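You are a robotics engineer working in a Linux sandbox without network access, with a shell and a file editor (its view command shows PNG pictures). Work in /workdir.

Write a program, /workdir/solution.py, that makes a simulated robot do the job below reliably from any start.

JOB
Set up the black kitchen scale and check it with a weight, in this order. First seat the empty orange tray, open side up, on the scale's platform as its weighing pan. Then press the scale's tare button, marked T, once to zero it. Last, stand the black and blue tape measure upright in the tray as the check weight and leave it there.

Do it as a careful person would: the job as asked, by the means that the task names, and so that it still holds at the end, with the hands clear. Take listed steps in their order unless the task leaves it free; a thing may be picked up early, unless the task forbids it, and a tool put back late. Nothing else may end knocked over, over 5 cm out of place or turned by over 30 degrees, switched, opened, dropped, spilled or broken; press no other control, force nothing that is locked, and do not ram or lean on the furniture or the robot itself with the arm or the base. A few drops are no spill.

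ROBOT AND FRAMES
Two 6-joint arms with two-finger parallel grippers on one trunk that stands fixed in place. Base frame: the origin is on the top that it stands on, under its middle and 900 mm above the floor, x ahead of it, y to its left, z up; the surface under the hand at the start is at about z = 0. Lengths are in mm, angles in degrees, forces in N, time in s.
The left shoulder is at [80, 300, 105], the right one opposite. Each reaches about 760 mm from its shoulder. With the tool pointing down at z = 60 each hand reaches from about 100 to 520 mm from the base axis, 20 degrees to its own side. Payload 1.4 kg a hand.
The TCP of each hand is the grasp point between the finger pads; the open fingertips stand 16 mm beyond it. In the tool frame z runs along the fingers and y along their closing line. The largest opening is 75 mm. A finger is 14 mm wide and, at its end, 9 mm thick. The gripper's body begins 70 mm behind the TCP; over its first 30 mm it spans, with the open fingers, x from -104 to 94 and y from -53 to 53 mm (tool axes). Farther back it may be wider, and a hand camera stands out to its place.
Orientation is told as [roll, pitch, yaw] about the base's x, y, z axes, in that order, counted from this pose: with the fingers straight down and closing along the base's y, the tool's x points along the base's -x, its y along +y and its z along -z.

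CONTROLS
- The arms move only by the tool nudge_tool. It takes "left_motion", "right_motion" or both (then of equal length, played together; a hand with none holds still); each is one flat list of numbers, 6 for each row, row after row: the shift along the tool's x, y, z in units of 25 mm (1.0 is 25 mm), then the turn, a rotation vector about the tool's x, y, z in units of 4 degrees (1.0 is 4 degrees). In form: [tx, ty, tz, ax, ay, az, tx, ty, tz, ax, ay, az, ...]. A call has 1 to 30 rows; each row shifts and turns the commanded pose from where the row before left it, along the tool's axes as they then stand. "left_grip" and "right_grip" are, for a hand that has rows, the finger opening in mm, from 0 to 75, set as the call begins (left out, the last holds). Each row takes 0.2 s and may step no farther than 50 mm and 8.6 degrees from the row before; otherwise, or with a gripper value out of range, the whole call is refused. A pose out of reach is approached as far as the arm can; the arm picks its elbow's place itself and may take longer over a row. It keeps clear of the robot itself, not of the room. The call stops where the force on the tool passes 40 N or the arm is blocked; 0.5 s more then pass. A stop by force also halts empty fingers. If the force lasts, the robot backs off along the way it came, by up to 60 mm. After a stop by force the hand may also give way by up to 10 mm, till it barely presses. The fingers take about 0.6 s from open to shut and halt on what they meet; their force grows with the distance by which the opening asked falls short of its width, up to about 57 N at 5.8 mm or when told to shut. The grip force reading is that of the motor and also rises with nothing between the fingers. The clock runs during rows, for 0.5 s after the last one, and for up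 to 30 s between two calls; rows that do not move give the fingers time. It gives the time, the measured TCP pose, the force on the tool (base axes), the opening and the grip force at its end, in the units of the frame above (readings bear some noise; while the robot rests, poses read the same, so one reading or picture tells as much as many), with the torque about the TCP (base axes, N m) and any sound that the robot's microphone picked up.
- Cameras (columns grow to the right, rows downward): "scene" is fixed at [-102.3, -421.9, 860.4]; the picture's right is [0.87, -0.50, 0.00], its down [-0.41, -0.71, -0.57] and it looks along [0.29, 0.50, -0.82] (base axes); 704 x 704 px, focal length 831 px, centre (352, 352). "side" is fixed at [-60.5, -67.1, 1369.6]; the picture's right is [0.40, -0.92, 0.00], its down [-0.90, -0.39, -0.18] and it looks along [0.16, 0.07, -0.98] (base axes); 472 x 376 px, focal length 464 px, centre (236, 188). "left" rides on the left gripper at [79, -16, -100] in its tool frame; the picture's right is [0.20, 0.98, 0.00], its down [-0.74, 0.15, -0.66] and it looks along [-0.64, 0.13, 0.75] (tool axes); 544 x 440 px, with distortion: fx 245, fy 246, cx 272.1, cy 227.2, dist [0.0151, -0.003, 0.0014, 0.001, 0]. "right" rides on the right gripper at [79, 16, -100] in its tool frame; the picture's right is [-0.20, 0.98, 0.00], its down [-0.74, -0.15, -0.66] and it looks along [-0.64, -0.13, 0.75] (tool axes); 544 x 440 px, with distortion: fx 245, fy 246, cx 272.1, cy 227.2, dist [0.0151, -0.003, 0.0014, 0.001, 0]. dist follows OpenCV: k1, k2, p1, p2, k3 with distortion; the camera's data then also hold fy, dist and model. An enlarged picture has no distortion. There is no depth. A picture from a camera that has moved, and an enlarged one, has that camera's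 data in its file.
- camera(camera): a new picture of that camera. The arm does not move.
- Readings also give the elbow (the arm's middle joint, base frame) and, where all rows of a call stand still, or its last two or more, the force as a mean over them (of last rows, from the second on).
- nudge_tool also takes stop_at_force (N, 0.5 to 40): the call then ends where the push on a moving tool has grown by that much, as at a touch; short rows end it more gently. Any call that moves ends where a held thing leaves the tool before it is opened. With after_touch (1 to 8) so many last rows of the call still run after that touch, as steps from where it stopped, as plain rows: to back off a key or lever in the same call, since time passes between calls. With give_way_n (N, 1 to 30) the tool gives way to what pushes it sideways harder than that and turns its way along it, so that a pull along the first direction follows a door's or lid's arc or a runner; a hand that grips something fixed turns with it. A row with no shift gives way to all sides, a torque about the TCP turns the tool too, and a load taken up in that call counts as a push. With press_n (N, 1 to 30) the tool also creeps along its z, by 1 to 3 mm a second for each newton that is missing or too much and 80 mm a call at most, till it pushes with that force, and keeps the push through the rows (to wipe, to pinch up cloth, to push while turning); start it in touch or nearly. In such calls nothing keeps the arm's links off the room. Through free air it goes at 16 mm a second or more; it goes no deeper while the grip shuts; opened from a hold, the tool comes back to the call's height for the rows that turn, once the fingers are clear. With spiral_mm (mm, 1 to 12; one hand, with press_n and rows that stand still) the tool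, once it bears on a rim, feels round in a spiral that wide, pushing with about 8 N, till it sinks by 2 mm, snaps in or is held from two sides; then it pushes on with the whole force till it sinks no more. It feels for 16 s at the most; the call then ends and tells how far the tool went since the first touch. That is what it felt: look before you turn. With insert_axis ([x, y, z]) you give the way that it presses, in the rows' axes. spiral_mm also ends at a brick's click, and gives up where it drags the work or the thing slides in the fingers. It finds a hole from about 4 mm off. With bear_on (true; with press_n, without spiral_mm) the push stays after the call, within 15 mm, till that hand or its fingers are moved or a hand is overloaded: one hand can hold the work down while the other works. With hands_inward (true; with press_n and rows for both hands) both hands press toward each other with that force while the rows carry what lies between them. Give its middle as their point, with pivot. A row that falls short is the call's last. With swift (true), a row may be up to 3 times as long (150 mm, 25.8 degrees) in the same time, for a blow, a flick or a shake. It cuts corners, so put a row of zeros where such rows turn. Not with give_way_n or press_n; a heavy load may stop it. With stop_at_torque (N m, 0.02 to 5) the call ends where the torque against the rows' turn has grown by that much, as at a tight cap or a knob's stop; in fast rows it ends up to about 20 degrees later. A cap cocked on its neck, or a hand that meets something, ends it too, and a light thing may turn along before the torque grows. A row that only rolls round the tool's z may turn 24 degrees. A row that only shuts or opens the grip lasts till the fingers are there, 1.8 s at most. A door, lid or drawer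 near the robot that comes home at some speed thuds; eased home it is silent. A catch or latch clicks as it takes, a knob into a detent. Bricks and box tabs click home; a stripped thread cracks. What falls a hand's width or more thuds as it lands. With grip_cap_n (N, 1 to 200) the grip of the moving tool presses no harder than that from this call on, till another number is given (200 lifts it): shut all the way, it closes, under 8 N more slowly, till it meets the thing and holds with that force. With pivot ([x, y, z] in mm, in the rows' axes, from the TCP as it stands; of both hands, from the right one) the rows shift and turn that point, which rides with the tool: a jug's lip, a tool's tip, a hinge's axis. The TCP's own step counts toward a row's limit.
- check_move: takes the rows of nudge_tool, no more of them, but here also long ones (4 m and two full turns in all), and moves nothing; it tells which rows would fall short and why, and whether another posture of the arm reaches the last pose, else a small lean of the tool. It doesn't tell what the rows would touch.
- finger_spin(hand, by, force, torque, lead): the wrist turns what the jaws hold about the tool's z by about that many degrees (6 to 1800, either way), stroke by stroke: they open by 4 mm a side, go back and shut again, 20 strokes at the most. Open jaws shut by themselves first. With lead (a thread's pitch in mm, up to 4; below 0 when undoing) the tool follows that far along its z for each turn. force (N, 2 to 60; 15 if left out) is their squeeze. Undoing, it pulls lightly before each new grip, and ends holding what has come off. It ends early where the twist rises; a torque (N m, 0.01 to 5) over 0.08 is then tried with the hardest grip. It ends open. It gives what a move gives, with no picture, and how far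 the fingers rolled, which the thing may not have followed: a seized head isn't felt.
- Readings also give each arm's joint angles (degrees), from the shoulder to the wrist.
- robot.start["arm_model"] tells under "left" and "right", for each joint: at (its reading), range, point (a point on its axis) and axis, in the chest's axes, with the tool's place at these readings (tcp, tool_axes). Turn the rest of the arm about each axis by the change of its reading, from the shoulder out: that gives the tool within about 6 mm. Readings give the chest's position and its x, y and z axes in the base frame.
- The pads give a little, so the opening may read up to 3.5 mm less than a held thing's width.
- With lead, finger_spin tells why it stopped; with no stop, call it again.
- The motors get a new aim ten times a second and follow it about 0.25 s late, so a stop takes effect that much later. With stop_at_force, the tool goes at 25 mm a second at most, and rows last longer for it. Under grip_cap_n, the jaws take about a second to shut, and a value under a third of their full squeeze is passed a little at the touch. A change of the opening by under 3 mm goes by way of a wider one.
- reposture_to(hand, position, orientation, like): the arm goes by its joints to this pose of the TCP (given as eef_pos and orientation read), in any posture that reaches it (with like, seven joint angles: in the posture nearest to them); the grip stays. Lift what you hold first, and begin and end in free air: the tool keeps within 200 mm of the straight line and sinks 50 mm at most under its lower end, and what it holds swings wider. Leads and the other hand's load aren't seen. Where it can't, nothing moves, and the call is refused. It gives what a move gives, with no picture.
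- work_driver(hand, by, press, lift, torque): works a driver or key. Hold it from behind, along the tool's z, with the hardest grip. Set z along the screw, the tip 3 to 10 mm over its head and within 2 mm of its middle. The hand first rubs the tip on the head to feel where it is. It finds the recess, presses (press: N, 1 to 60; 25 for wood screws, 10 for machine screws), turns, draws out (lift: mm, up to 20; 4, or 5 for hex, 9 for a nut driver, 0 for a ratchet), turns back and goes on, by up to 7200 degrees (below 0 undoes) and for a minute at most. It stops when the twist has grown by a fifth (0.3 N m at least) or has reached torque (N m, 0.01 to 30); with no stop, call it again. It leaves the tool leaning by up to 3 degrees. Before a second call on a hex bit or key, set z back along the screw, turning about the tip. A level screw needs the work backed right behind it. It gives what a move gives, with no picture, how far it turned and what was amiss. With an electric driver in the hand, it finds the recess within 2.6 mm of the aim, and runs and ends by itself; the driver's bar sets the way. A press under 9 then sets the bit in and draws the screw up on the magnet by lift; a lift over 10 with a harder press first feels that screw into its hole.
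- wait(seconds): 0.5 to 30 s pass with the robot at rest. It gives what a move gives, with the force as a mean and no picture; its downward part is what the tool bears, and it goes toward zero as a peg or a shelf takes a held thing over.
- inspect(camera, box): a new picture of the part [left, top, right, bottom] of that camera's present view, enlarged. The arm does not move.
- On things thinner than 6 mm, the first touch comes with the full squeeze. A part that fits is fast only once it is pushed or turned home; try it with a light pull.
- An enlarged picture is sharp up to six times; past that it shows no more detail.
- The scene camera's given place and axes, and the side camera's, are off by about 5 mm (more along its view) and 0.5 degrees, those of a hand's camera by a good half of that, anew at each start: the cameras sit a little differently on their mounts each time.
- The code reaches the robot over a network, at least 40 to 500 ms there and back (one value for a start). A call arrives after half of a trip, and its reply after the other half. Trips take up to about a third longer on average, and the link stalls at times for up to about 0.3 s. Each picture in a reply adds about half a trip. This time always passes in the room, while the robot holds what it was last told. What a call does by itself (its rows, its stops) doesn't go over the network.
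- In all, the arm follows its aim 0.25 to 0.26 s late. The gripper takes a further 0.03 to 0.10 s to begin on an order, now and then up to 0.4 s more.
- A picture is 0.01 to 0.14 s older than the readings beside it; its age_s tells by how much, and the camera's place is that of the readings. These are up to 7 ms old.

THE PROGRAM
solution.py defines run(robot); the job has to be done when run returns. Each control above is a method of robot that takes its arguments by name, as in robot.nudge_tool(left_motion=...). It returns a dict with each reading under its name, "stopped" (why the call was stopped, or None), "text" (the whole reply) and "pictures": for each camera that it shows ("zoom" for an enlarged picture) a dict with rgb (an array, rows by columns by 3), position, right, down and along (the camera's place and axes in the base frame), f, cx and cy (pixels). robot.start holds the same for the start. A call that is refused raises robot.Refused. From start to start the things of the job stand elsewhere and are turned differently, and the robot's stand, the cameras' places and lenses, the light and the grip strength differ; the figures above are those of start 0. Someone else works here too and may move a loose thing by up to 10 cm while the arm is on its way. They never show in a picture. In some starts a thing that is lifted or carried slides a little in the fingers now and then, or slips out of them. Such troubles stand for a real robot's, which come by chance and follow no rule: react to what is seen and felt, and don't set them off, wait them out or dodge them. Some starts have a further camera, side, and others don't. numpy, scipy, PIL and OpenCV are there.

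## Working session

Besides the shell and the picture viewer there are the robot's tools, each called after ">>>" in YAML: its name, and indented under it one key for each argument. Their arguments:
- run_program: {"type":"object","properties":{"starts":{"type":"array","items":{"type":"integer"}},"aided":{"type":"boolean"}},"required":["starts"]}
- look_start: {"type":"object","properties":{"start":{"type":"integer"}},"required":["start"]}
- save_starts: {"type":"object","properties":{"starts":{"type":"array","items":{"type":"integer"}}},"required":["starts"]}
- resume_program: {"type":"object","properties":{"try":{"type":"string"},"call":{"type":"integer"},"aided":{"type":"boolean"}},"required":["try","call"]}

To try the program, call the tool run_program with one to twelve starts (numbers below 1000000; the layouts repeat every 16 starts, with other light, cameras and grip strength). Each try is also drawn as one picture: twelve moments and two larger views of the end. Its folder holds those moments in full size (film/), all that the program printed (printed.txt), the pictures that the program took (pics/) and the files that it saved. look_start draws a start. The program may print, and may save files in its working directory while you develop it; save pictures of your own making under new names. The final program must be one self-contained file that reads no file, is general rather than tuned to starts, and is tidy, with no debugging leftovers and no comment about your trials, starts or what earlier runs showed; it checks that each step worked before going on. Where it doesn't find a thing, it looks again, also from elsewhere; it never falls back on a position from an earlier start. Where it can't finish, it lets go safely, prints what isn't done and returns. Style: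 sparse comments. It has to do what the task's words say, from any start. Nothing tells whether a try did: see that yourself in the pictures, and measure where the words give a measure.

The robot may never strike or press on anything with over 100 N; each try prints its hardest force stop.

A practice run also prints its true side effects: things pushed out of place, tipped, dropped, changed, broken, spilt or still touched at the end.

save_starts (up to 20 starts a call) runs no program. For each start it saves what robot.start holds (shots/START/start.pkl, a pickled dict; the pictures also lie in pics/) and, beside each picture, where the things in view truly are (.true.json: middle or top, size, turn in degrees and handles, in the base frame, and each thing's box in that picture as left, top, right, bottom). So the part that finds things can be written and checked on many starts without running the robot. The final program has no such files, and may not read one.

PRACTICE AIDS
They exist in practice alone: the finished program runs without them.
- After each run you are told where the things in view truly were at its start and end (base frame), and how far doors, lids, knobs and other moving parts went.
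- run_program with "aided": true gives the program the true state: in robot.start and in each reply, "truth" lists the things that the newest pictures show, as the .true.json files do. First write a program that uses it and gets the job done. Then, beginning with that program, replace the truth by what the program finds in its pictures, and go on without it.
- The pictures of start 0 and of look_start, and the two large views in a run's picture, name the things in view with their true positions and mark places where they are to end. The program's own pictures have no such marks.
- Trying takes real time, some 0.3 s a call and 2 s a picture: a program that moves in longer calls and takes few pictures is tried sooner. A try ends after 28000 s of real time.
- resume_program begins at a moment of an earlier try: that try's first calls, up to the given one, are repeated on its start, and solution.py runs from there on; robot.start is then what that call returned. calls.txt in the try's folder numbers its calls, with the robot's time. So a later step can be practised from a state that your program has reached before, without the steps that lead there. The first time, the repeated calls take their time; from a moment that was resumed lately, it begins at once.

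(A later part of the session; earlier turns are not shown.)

```bash
cd /workdir/dev; ls; wc -l p*.py; cat /workdir/tmp/modes.txt
```

```text
after.sh
base0.py
base1.py
brief.sh
build.py
calls.py
col.py
e.py
ed.py
exp1.py
exp2.py
exp3.py
exp4.py
exp5.py
fitq.py
fits.py
hook.py
kin.py
map0.png
map18.png
mosaic.py
moved.py
old
p1_geom.py
p2_vision.py
p3_motion.py
p4_cell.py
p5_plan.py
p6_job.py
rectp.py
replay.py
sheet.py
shots.py
sol.py
t_a.py
t_b.py
t_f.py
t_f2.py
t_f3.py
t_f4.py
t_g.py
t_g2.py
t_hand.py
t_ly2.py
t_lying.py
t_mast.py
t_nb.py
t_off.py
t_oracle.py
t_plan.py
t_press.py
t_reg.py
t_scene.py
t_x.py
t_y.py
t_z.py
true_004.pkl
truepose.py
vis.py
  208 p1_geom.py
  369 p2_vision.py
  269 p3_motion.py
  170 p4_cell.py
  186 p5_plan.py
  253 p6_job.py
 1455 total
171:BG 176:B 179:b 183:B 180:B 190:b
```

```bash
cd /workdir/dev; cat p1_geom.py p2_vision.py
```

```text
"""Seat the tray on the kitchen scale, tare it, and stand the tape measure in the tray.

Lengths are in mm and angles in degrees; a pose is a 4x4 matrix in the base frame.
"""
import copy
import itertools
import math
from collections import Counter, namedtuple
from contextlib import suppress

import cv2
import numpy as np
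from scipy import ndimage
from scipy.linalg import block_diag
from scipy.spatial.distance import cdist
from scipy.spatial.transform import Rotation

# ---------------------------------------------------------------- geometry


def turn(axis, angle):
    i, j = {'x': (1, 2), 'y': (2, 0), 'z': (0, 1)}[axis]
    c, s = math.cos(math.radians(angle)), math.sin(math.radians(angle))
    T = np.eye(4)
    T[i, i], T[i, j], T[j, i], T[j, j] = c, -s, s, c
    return T


def shift(x=0.0, y=0.0, z=0.0):
    T = np.eye(4)
    T[:3, 3] = x, y, z
    return T


def twist(rotvec):
    T = np.eye(4)
    T[:3, :3] = cv2.Rodrigues(np.radians(np.asarray(rotvec, float)))[0]
    return T


def inv(T):
    out = np.eye(4)
    out[:3, :3] = T[:3, :3].T
    out[:3, 3] = -T[:3, :3].T @ T[:3, 3]
    return out


def carry(T, points):
    return np.asarray(points, float) @ T[:3, :3].T + T[:3, 3]


def place(T):
    return T[:3, 3]


def heading(T):
    return math.degrees(math.atan2(T[1, 0], T[0, 0]))


def lean(T):
    return math.degrees(math.acos(np.clip(T[2, 2], -1, 1)))


def rotvec(A, B):
    return Rotation.from_matrix(A[:3, :3].T @ B[:3, :3]).as_rotvec(degrees=True)


def apart(A, B):
    return np.linalg.norm(place(A) - place(B)), np.linalg.norm(rotvec(A, B))


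def blend(A, B, s):
    T = A @ twist(rotvec(A, B) * s)
    T[:3, 3] = place(A) + (place(B) - place(A)) * s
    return T


def block(xs, ys, zs):
    return np.array(list(itertools.product(xs, ys, zs)), float)


def slab(length, width, radius, zs):
    """Corner points of a rounded rectangle at the heights zs."""
    return np.array([(sx * (length / 2 - radius + radius * math.cos(a)), sy * (width / 2 - radius + radius * math.sin(a)), z)
                     for sx in (-1, 1) for sy in (-1, 1) for a in np.linspace(0, math.pi / 2, 6) for z in zs])


def wheel(x, z, radius, ys):
    return np.array([(x + radius * math.cos(a), y, z + radius * math.sin(a))
                     for a in np.arange(0, 2 * math.pi, math.pi / 12) for y in ys])


def strut(a, b, spacing=14.0):
    return np.linspace(a, b, 2 + int(math.dist(a, b) / spacing))


# ---------------------------------------------------------------- the robot

DOWN = np.diag([-1.0, 1.0, -1.0, 1.0])
SIDES = {'left': 1, 'right': -1}
UPPER_ARM, FOREARM, WRIST = 264.0, (245.0, 0.0, 60.0), 74.0
TOOL = shift(44.0, 0.0, 166.3)
JOINT_LOW = np.array([-148.0, -88.0, 2.0, -88.0, -88.0, -118.0])
JOINT_HIGH = np.array([148.0, 118.0, 175.0, 88.0, 88.0, 118.0])
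FINGERTIP = 16.0


def pointing(yaw, tilt):
    """Tool turned by yaw, its fingers swung forward by tilt from straight down."""
    return turn('z', yaw) @ turn('y', -tilt) @ DOWN


def foot(side):
    return np.array([60.0, 300.0 * SIDES[side], 0.0])


def links(side, q):
    """Frames of the shoulder, elbow, wrist pitch joint, wrist centre and tool."""
    shoulder = shift(*foot(side)) @ turn('z', q[0]) @ shift(20, 0, 105) @ turn('y', q[1])
    elbow = shoulder @ shift(z=UPPER_ARM) @ turn('y', q[2] - 90)
    pitch = elbow @ shift(*FOREARM) @ turn('y', q[3] - 90)
    wrist = pitch @ shift(z=-WRIST)
    return shoulder, elbow, pitch, wrist, wrist @ turn('x', q[4]) @ turn('z', q[5]) @ DOWN @ TOOL


def forward(side, q):
    return links(side, q)[-1]


def inverse(side, T, stretch=508.0):
    """Joint angles for a tool pose, or None if the wrist would be farther out than stretch."""
    x, y, z = place(T @ inv(TOOL)) - foot(side)
    azimuth = math.degrees(math.atan2(y, x))
    R = turn('z', -azimuth) @ T @ DOWN
    pitch = math.atan2(R[0, 2], R[2, 2])
    r, h = math.hypot(x, y) - 20 + WRIST * math.sin(pitch), z - 105 + WRIST * math.cos(pitch)
    d, fore = math.hypot(r, h), math.hypot(*FOREARM)
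    if not 60 < d < stretch:
        return None
    lift = math.atan2(r, h) - math.acos((UPPER_ARM ** 2 + d * d - fore ** 2) / (2 * UPPER_ARM * d))
    bend = math.pi + math.atan2(FOREARM[2], FOREARM[0]) - math.acos((UPPER_ARM ** 2 + fore ** 2 - d * d) / (2 * UPPER_ARM * fore))
    rest = lift, bend, pitch + math.pi - lift - bend, -math.asin(np.clip(R[1, 2], -1, 1)), math.atan2(R[1, 0], R[1, 1])
    return np.array([azimuth, *np.degrees(rest)])


# A piece is the convex hull of its points, grown by its radius.
Piece = namedtuple('Piece', 'points radius')


def finger_pieces(gap):
    pieces = []
    for s in (-1, 1):
        inner, tip, root = s * gap / 2, s * (gap / 2 + 6), s * (gap / 2 + 24)
        edges = [((7, tip, 16), (7, root, -62)), ((-7, tip, 16), (-55, root, -52)),
                 ((7, inner, 16), (7, inner, -62)), ((-7, inner, 16), (-52, inner, -40))]
        pieces.append(Piece(np.vstack([strut(a, b) for a, b in edges]), 0.0))
    return pieces


def palm_pieces(side, gap):
    s = -SIDES[side]
    return [Piece(block((-104, -78, -52), (s * (gap / 2 - 20), s * (gap / 2 + 24)), (-54, -72)), 0.0),
            Piece(block((-96, -72, -48, -24, 2), (-50, -25, 0, 25, 50), (-70, -95)), 0.0),
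            Piece(strut((-44, 0, -115), (-44, 0, -180)), 31.0)]


def camera_pieces(side):
    y = -16 * SIDES[side]
    return [Piece(np.array([[82.0, y, -103.0]]), 19.0), Piece(strut((70, y, -108), (0, y, -128)), 8.0)]


def link_pieces(side, q):
    shoulder, elbow, pitch, wrist, _ = links(side, q)
    return [Piece(strut(foot(side) + (0, 0, 30), place(shoulder), 30), 46.0),
            Piece(strut(place(shoulder), place(elbow), 30), 40.0),
            Piece(carry(elbow, strut((0, 0, 0), (40, 0, 55), 30)), 50.0),
            Piece(carry(elbow, strut((40, 0, 60), FOREARM, 30)), 38.0),
            Piece(np.vstack([strut(place(pitch), place(wrist), 30), carry(wrist, strut((30, 0, 0), (70, 0, 0), 30))]), 40.0)]


def moved(T, pieces):
    return [Piece(carry(T, p.points), p.radius) for p in pieces]


def spheres(pieces):
    return np.vstack([p.points for p in pieces]), np.concatenate([np.full(len(p.points), p.radius) for p in pieces])


# A solid is an upright box with rounded edges; with a wall it is a hollow one.
Solid = namedtuple('Solid', 'length width radius height wall')


def distance(solid, pose, points):
    x, y, z = carry(inv(pose), points).T
    a, b = np.abs(x) - solid.length / 2 + solid.radius, np.abs(y) - solid.width / 2 + solid.radius
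    level = np.hypot(np.maximum(a, 0), np.maximum(b, 0)) + np.minimum(np.maximum(a, b), 0) - solid.radius
    if solid.wall:
        level = np.abs(level + solid.wall / 2) - solid.wall / 2
    upright = np.abs(z - solid.height / 2) - solid.height / 2
    return np.hypot(np.maximum(level, 0), np.maximum(upright, 0)) + np.minimum(np.maximum(level, upright), 0)


def post(radius, height):
    return Solid(2 * radius, 2 * radius, radius, height, 0)


MAST_FOOT = [post(51, 40), post(44, 56), post(34, 96)]
MAST_POLE = [Piece(strut((3, 0, 95), (-140, 0, 510), 20), 21.0), Piece(strut((-140, 0, 510), (-150, 0, 620), 20), 24.0)]

# ---------------------------------------------------------------- the things

# A part is convex and of one colour; facing is None for a main body, else the way its face looks.
Part = namedtuple('Part', 'points colour facing weight')
UPRIGHT = np.eye(4)


class Model(namedtuple('Model', 'name parts solid stances middle radius symmetry grain')):
    __hash__, __eq__ = object.__hash__, object.__eq__


TRAY_FLOOR = 3.0
TRAY = Model('tray', [Part(slab(149.6, 108.4, 11, (1.5, 29.7)), 'orange', None, 1.0)],
             Solid(150, 110, 10, 30, 3), [UPRIGHT], np.array([0, 0, 15.0]), 93.0, 180, 3.0)

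PLATFORM = shift(14.5, 0, 18)
BUTTON = shift(-86, -55, 21)
DISPLAY = block((-98.2, -73.8), (-30.2, 30.2), (18,))
UNIT_WIDTH, DIGIT_WIDTH = 17.5, 12.0
SCALE = Model('scale', [Part(slab(220, 170, 20, (12, 18)), 'black', None, 1.0), Part(DISPLAY, 'pale', (0, 0, 1), 0.6)],
              Solid(220, 170, 18, 18, 0), [UPRIGHT], np.array([0, 0, 18.0]), 139.0, 360, 3.0)

TAPE_PROFILE = [(32, 0), (35, 3), (35, 27), (33, 39), (30, 47.5), (25, 55), (18.5, 60), (11, 63.2), (3, 64.6)]
TAPE = Model('tape measure',
             [Part(np.array([(s * x, y, z) for x, z in TAPE_PROFILE for s in (-1, 1) for y in (-15.5, 15.5)]), 'dark', None, 1.0),
              Part(carry(shift(20.5, 0, 59) @ turn('y', 42), slab(18, 16, 6, (0, 4.5))), 'blue', (0.67, 0, 0.74), 0.4),
              Part(wheel(-1, 31, 27, (-15.5, -18.5)), 'blue', (0, -1, 0), 0.3),
              Part(wheel(-1, 31, 27, (15.5, 18.5)), 'blue', (0, 1, 0), 0.3),
              Part(block((-21, 19), (-18.5,), (18, 43)), None, (0, -1, 0), 0.0),
              Part(block((-12, 10), (18.5, 20), (7, 54)), None, (0, 1, 0), 0.0)],
             Solid(71, 37, 3, 66, 0), [UPRIGHT, shift(0, 32, 17) @ turn('x', 90), shift(0, -32, 17) @ turn('x', -90)],
             np.array([0, 0, 32.0]), 50.0, 360, 1.5)

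# Tall things on the bench that the hands have to pass.
GLUE_STICK = Model('glue stick', [Part(slab(25, 25, 12.5, (10, 92)), 'purple', None, 1.0)],
                   post(14, 93), [UPRIGHT], np.array([0, 0, 50.0]), 30.0, 1, 2.0)
JAR = Model('jar', [Part(slab(56, 56, 28, (86, 102)), 'orange', None, 1.0)],
            post(33, 103), [UPRIGHT], np.array([0, 0, 95.0]), 35.0, 1, 2.0)

# The ring round the foot of the robot's mast marks the origin.
RING = Model('ring', [Part(slab(99, 99, 49.5, (0, 40)), 'grey', None, 1.0),
                      Part(np.vstack([slab(74, 74, 4, (42, 56)), slab(52, 52, 4, (96,))]), None, (0, 0, 1), 0.0)],
             MAST_FOOT[0], [UPRIGHT], np.array([0, 0, 20.0]), 50.0, 1, 2.0)


def finger_model(gap):
    """Both fingers in the tool's frame."""
    sections = [block((front, back), (gap / 2, gap / 2 + thick), (z,))
                for z, front, back, thick in ((14.8, 5.7, -6, 2.5), (-13, 7, -27.7, 6.5), (-40, 7, -47, 17.6))]
    parts = [Part(np.vstack(pair) * (1, s, 1), 'dark', None, 1.0) for s in (-1, 1) for pair in zip(sections, sections[1:])]
    return Model('fingers', parts, None, [UPRIGHT], np.zeros(3), 50.0, 360, 1.5)


def body(model):
    return [Piece(np.vstack([part.points for part in model.parts]), 0.0)]


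def outline(model):
    s = model.solid
    corners = block((-s.length / 2, s.length / 2), (-s.width / 2, s.width / 2), (0,))[[0, 1, 3, 2, 0]]
    ring = np.vstack([strut(a, b, 18) for a, b in zip(corners, corners[1:])])
    return [Piece(np.vstack([ring, ring + (0, 0, s.height)]), 0.0)]


def nearest_stance(model, pose):
    return max(model.stances, key=lambda stance: stance[2, :3] @ pose[2, :3])


def lowest(model, pose):
    return carry(pose, body(model)[0].points)[:, 2].min()


# ---------------------------------------------------------------- pictures

BARE_BENCH = block(np.arange(-60, 160, 10), np.arange(-600, 600, 10), (0,))
WOOD_OVER_GRIPPER = np.array([0.145, -0.31, 0.95])


def ramp(x, low, high):
    return np.clip((x - low) / (high - low), 0, 1)


def hull(uv):
    return cv2.convexHull(uv.astype(np.float32), returnPoints=False).ravel()


def fill(image, uv, value, grow=0.0):
    outline = np.round(np.clip(uv[hull(uv)] - 0.5, -3e4, 3e4) * 8).astype(np.int32)
    cv2.fillConvexPoly(image, outline, value, cv2.LINE_8, 3)
    if grow >= 0.5:
        cv2.polylines(image, [np.vstack([outline, outline[:1]])], False, value, min(int(2 * grow + 1), 500), cv2.LINE_8, 3)


class View:
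    """An undistorted picture with its camera, its colour maps and what the robot hides in it."""

    def __init__(self, picture, tone=None):
        self.f, self.centre = picture['f'], np.array([picture['cx'], picture['cy']])
        self.pose = np.eye(4)
        self.pose[:3] = np.stack([picture[k] for k in ('right', 'down', 'along', 'position')], 1)
        self.pose[:3, :3] = Rotation.from_matrix(self.pose[:3, :3]).as_matrix()
        rgb = np.ascontiguousarray(picture['rgb'])
        self.size = np.array(rgb.shape[1::-1])
        self.depth = np.full(rgb.shape[:2], 1e5, np.float32)
        if 'dist' in picture:
            ideal = np.array([[self.f, 0, self.centre[0] - 0.5], [0, self.f, self.centre[1] - 0.5], [0, 0, 1]])
            real = ideal.copy()
            real[1, 1] = picture.get('fy', self.f)
            lens = real, np.asarray(picture['dist'], float), None, ideal
            self.depth[cv2.undistort(np.full(rgb.shape[:2], 255, np.uint8), *lens) < 255] = 0
            rgb = cv2.undistort(rgb, *lens)
        self.rgb = rgb
        r, g, b = np.moveaxis(np.log(cv2.GaussianBlur(rgb.astype(np.float32), (0, 0), 0.7) + 2), 2, 0)
        logs = np.stack([r - g, b - g, g], 2)
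        self.tone = self.wood_tone(logs, 'dist' in picture) if tone is None else tone
        red, blue, light = np.moveaxis(logs - self.tone.astype(np.float32), 2, 0)
        dark = ramp(2.5 * np.minimum(blue, 0.6) - light, 0.65, 1.15) * ramp(red, 0.3, 0.15)
        self.maps = {
            'orange': ramp(red - blue, 0.25, 0.5) * ramp(red, 0.08, 0.2) * ramp(blue, 0.1, 0.0),
            'grey': ramp(blue - red, 0.12, 0.3),
            'dark': dark,
            'black': dark * ramp(blue - red, 0.74, 0.6),
            'blue': ramp(blue - red, 0.5, 0.78) * ramp(red, -0.1, -0.18) * ramp(light, -2.1, -1.7),
            'pale': ramp(light, -0.75, -0.3) * ramp(blue - red, 0.15, 0.3) * ramp(blue, 0.5, 0.4),
            'purple': ramp(blue, 0.6, 0.8) * ramp(red, 0.05, 0.15)}

    def wood_tone(self, logs, on_hand):
        """Log colour of the bench top, against which all colours are judged."""
        if not on_hand:
            uv = self.project(BARE_BENCH)[0].astype(int)
            pixels = logs[tuple(uv[((uv >= 0) & (uv < self.size)).all(1)].T[::-1])]
            yellow = pixels[:, 0] - pixels[:, 1]
            return np.median(pixels[yellow > np.percentile(yellow, 75) - 0.15], 0)
        tone = np.median(logs[385:435, 200:350].reshape(-1, 3), 0) + WOOD_OVER_GRIPPER
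        pixels = logs[::3, ::3].reshape(-1, 3)
        for _ in range(3):
            near = pixels[(np.abs(pixels - tone) < (0.08, 0.11, 0.6)).all(1)]
            if len(near) > 0.04 * len(pixels):
                tone = np.median(near, 0)
        return tone

    def project(self, points, pose=None):
        local = carry(inv(self.pose if pose is None else pose), points)
        depth = np.maximum(local[..., 2], 5.0)
        return self.centre + self.f * local[..., :2] / depth[..., None], depth

    def behind(self, pieces, margin):
        """The same view with these pieces standing in it."""
        view = copy.copy(self)
        view.depth = self.depth.copy()
        for points, radius in pieces:
            uv, depth = self.project(points)
            ahead = depth > radius + 20
            if ahead.any():
                cover = np.zeros(self.depth.shape, np.uint8)
                fill(cover, uv[ahead], 1, (radius + margin) * self.f / np.median(depth[ahead]))
                view.depth[cover > 0] = np.minimum(view.depth[cover > 0], np.median(depth[ahead]))
        return view

    def box(self, point, radius):
        """The part of the picture round a point, or None if that lies outside."""
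        uv, depth = self.project(point)
        reach = radius * self.f / depth
        low, high = np.clip([uv - reach, uv + reach], 0, self.size).astype(int)
        return [*map(int, low), *map(int, high)] if np.all(high - low > max(reach, 16)) else None

    def sample(self, image, uv):
        uv = (uv - 0.5).astype(np.float32)
        return cv2.remap(image, uv[..., 0], uv[..., 1], cv2.INTER_LINEAR)

    def visible(self, uv, depth, colour):
        """Where a colour can be judged: not behind the robot, nor, if it is dark like the robot, in front of it."""
        uv = (uv - 0.5).astype(np.float32)
        free = cv2.remap(self.depth, uv[..., 0], uv[..., 1], cv2.INTER_NEAREST)
        return (free > (1e4 if colour in ('grey', 'dark', 'black') else depth)) & (depth > 5)

    def falls(self, colour, at, normals, depth, search):
        """Where a colour ends along the normals through some points, how sharply, and whether that can be seen."""
        step = np.maximum(0.5 * self.f / depth, 0.5)
        span = max(int(search * np.median(self.f / depth / step)), 3)
        line = at[:, None] + np.arange(-span - 4, span + 5)[None, :, None] * (step[:, None] * normals)[:, None]
        seen = self.visible(line, depth[:, None] + 10, colour)
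        drop = ndimage.correlate1d(self.sample(self.maps[colour], line), np.array([1, 2, 2, 3, 0, -3, -2, -2, -1]) / 8, 1)
        drop = (drop * ndimage.minimum_filter1d(seen, 9, 1))[:, 4:-4]
        offsets = np.arange(-span, span + 1)
        peak = np.argmax(drop * (1 - 0.3 * (offsets / span) ** 2), 1)
        steepest = drop[np.arange(len(at)), peak]
        around = np.clip(drop - 0.6 * steepest[:, None], 0, None) * (np.abs(offsets - offsets[peak][:, None]) <= 3)
        offset = (around * offsets).sum(1) / np.maximum(around.sum(1), 1e-6)
        return at + (offset * step)[:, None] * normals, steepest, seen[:, span:span + 9].all(1) | (steepest > 0.2)

    def overhead(self, corner, cells, grain, height, colours):
        """Each colour's map and visibility, resampled on a level grid whose columns run along x."""
        x, y = np.meshgrid(*(corner[k] + (np.arange(cells[k]) + 0.5) * grain for k in (0, 1)))
        uv, depth = self.project(np.stack([x, y, np.full_like(x, height)], -1))
        seen = {colour: self.visible(uv, depth - 30, colour).astype(np.float32) for colour in colours}
        return {colour: self.sample(self.maps[colour], uv) * seen[colour] for colour in colours}, seen


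def aspect(part, pose, eye):
    """How squarely a part faces the eye, from -1 to 1."""
    toward = carry(inv(pose), eye) - part.points.mean(0)
    return 1.0 if part.facing is None else np.dot(part.facing, toward) / np.linalg.norm(toward)


def front_to_back(model, pose, eye):
    def layer(part):
        return 0 if part.facing is None else np.sign(aspect(part, pose, eye))
    return sorted((p for p in model.parts if p.colour or layer(p) > 0), key=lambda p: (-layer(p), p.colour is not None))


def stencil(model, pose, eye, half):
    """How the thing should look on the level grid through its middle: (colour, sign, weight, mask) terms."""
    middle = carry(pose, model.middle)
    labels = np.zeros((2 * half, 2 * half), np.uint8)
    parts = front_to_back(model, pose, eye)[::-1]
    for index, part in enumerate(parts, 1):
        rays = carry(pose, part.points) - eye
        flat = eye[:2] + rays[:, :2] * ((middle[2] - eye[2]) / np.minimum(rays[:, 2:], -5))
        fill(labels, (flat - middle[:2]) / model.grain + half, index)
    halo = cv2.dilate(labels, np.ones((9, 9), np.uint8)).astype(bool) & (labels == 0)
    terms = [(model.parts[0].colour, -1, 1.0, halo)]
    for index, part in enumerate(parts, 1):
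        mask = labels == index
        if part.colour:
            terms.append((part.colour, 1, part.weight * min(mask.sum() / 60, 1) * ramp(abs(aspect(part, pose, eye)), 0.2, 0.5), mask))
        if part.facing is None and len(colours_of(model)) > 1:
            terms.append((model.parts[1].colour, -1, 0.5, mask))
    return terms


def colours_of(model):
    return {part.colour for part in model.parts if part.colour}


def match(view, model, pose, reach, yaws):
    """Best (score, pose) of the thing, slid by up to reach and turned about the vertical by one of yaws."""
    eye, middle, best = place(view.pose), carry(pose, model.middle), (-1.0, pose)
    slant = min(math.dist(middle, eye) / max(eye[2] - middle[2], 1), 4)
    half, slack = int((model.radius + model.middle[2] * slant) / model.grain) + 5, int(reach / model.grain)
    maps, seen = view.overhead(middle[:2] - (half + slack) * model.grain, (2 * (half + slack),) * 2, model.grain, middle[2],
                               colours_of(model))
    for yaw in yaws:
        turned = displaced(model, pose, (0, 0, 0, 0, 0, yaw))
        total, weights = 0.0, 0.0
        for colour, sign, weight, mask in stencil(model, turned, eye, half):
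            if weight > 0 and mask.any():
                mask = (mask / mask.sum()).astype(np.float32)
                share = cv2.matchTemplate(seen[colour], mask, cv2.TM_CCORR)
                total += sign * weight * (2 * cv2.matchTemplate(maps[colour], mask, cv2.TM_CCORR) - share) / np.maximum(share, 0.4)
                weights += weight
        row, col = np.unravel_index(np.argmax(total), total.shape)
        if total[row, col] / weights > best[0]:
            best = total[row, col] / weights, shift((col - slack) * model.grain, (row - slack) * model.grain) @ turned
    return best


def likely_spots(view, model, count=4):
    """Places on the bench where the colours of the thing gather."""
    grain, corner = 4.0, np.array([-160.0, -880.0])
    maps, seen = view.overhead(corner, (230, 440), grain, model.middle[2], colours_of(model))
    def mean(colour, width):
        size = (int(width / grain),) * 2
        return cv2.blur(maps[colour], size) / np.maximum(cv2.blur(seen[colour], size), 0.4)
    colour = model.parts[0].colour
    score = mean(colour, model.radius) - 0.6 * mean(colour, 2.6 * model.radius)
    if model is TAPE:
        score = (mean('dark', 70) - 0.6 * mean('dark', 140) - 0.5 * mean('blue', 70)) * ramp(mean('blue', 60), 0.005, 0.03)
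    spots = []
    while len(spots) < count and score.max() > 0.06:
        row, col = np.unravel_index(np.argmax(score), score.shape)
        spots.append(corner + (col + 0.5, row + 0.5) * np.array(grain))
        cv2.circle(score, (int(col), int(row)), int((model.radius + 20) / grain), 0, -1)
    return spots


def edges(view, model, pose, camera, search):
    """Points of the thing's outlines, their normals in the picture, the edges found along these, and their clearness."""
    parts, found = front_to_back(model, pose, place(camera)), []
    shapes = [view.project(carry(pose, part.points), camera) for part in parts]
    outlines = [uv[hull(uv)].astype(np.float32) for uv, _ in shapes]
    for index, (part, (uv, depth)) in enumerate(zip(parts, shapes)):
        if part.colour is None:
            continue
        detail = part.facing is not None and aspect(part, pose, place(camera)) > 0.3
        colour = part.colour if detail else model.parts[0].colour
        covers = outlines[:index] + ([] if detail else outlines[index + 1:])
        ring, pixel = hull(uv), view.f / np.median(depth)
        outline, solid = uv[ring], part.points[ring]
        steps = np.roll(outline, -1, 0) - outline
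        lengths = np.linalg.norm(steps, axis=1) + 1e-9
        marks = np.linspace(0, lengths.sum(), int(np.clip(lengths.sum() / pixel / (1.3 * model.grain), 8, 200)), endpoint=False)
        k = np.searchsorted(np.cumsum(lengths), marks, 'right')
        t = (marks - np.cumsum(lengths)[k] + lengths[k]) / lengths[k]
        near, far = depth[ring][k], np.roll(depth[ring], -1)[k]
        points = solid[k] + (t * near / (t * near + (1 - t) * far))[:, None] * (np.roll(solid, -1, 0) - solid)[k]
        at, depth = view.project(carry(pose, points), camera)
        normals = steps[k][:, ::-1] * (1, -1) / lengths[k][:, None]
        normals *= np.sign(((at - outline.mean(0)) * normals).sum(1))[:, None]
        free = np.array([all(cv2.pointPolygonTest(o, tuple(p), True) < -(pixel if detail else 0) for o in covers) for p in at])
        targets, drop, visible = view.falls(colour, at, normals, depth, search)
        shadow = (colour == 'dark') & (carry(pose, points)[:, 2] < lowest(model, pose) + 2) & (drop < 0.85)
        found.append([a[free & visible & ~shadow] for a in (points, normals, targets, ramp(drop, 0.2, 0.5), np.full(len(at), not detail))])
    return [np.concatenate(a) for a in zip(*found)]


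# Support is the share of the visible outlines that edges confirm; length and marks are those of the body and of its details.
Fit = namedtuple('Fit', 'pose camera x cov support length marks surprise')


def fit(view, model, poses, cov, start=(), searches=(14, 9, 5, 3, 2), noise=2.5):
    """Fit outlines to edges. poses(x) gives the poses of the thing and the camera; x has mean zero and covariance cov."""
    x, prior = np.r_[start, np.zeros(len(cov) - len(start))], np.linalg.inv(cov)
    for search in np.repeat(searches, 2):
        points, normals, targets, clear, main = edges(view, model, *poses(x), search)
        if len(points) < 8:
            return Fit(*poses(x), x, cov, 0.0, 0.0, 0.0, 0.0)
        def misses(x):
            pose, camera = poses(x)
            uv, depth = view.project(carry(pose, points), camera)
            return ((uv - targets) * normals).sum(1) * depth / view.f
        miss = misses(x)
        slopes = np.stack([(misses(x + 0.01 * e) - miss) / 0.01 for e in np.eye(len(x))], 1)
        weight = clear / (1 + (miss / (0.5 * search)) ** 2) / noise ** 2
        hessian = prior + slopes.T @ (weight[:, None] * slopes)
        x = x - np.linalg.solve(hessian, prior @ x + slopes.T @ (weight * miss))
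    good = clear * (np.abs(misses(x)) < 2.0)
    lengths = 1.3 * model.grain * good[main].sum(), 1.3 * model.grain * good[~main].sum()
    return Fit(*poses(x), x, np.linalg.inv(hessian), good.mean(), *lengths, x @ prior @ x)


def displaced(model, pose, x):
    """The pose shifted by x[:3] and turned about its middle by x[3:], along the base's axes."""
    middle = carry(pose, model.middle)
    return shift(*(middle + x[:3])) @ twist(x[3:6]) @ shift(*-middle) @ pose


def displacement(model, a, b):
    return np.r_[carry(b, model.middle) - carry(a, model.middle), a[:3, :3] @ rotvec(a, b)]


def fit_fixed(view, model, pose, spread=(20, 20, 0.3, 0.3, 0.3, 20)):
    return fit(view, model, lambda x: (displaced(model, pose, x), view.pose), np.diag(spread) ** 2)


def strength(found):
    return found.support * (found.length + found.marks)


def convincing(model, found, known=False):
    """Whether a fit shows the thing; where it wasn't expected, its details must show too."""
    support, marks = (0.5, 0) if known else {SCALE: (0.52, 80), TAPE: (0.6, 20), JAR: (0.7, 0)}.get(model, (0.6, 0))
    return found.support > support and found.marks >= marks and found.length + found.marks > (1.1 if known else 2.4) * model.radius


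def read_display(view, scale):
    """The number of digits that the scale shows, or None if they can't be made out."""
    along, up = np.meshgrid(np.arange(27.5, -27.5, -0.2), np.arange(10.8, -10.8, -0.2))
    uv, depth = view.project(carry(scale, DISPLAY.mean(0) + np.stack([up, along, 0 * up], -1)))
    if not view.visible(uv, depth, 'pale').all():
        return None
    green = cv2.GaussianBlur(view.sample(view.rgb[..., 1].astype(np.float32), uv), (0, 0), 1.0)
    ink = 1 - green / np.maximum(cv2.morphologyEx(green, cv2.MORPH_CLOSE, np.ones((23, 23))), 1)
    _, _, boxes, _ = cv2.connectedComponentsWithStats((ink > max(0.45 * np.percentile(ink, 97), 0.12)).astype(np.uint8))
    signs = [(left, left + width) for left, _, width, height, _ in boxes[1:] * 0.2 if height > 6 and width > 2]
    if len(signs) < 2 or abs(np.min(signs) + np.max(signs) - 55) > 8:
        return None
    return max(1, round((np.ptp(signs) - UNIT_WIDTH) / DIGIT_WIDTH))
```

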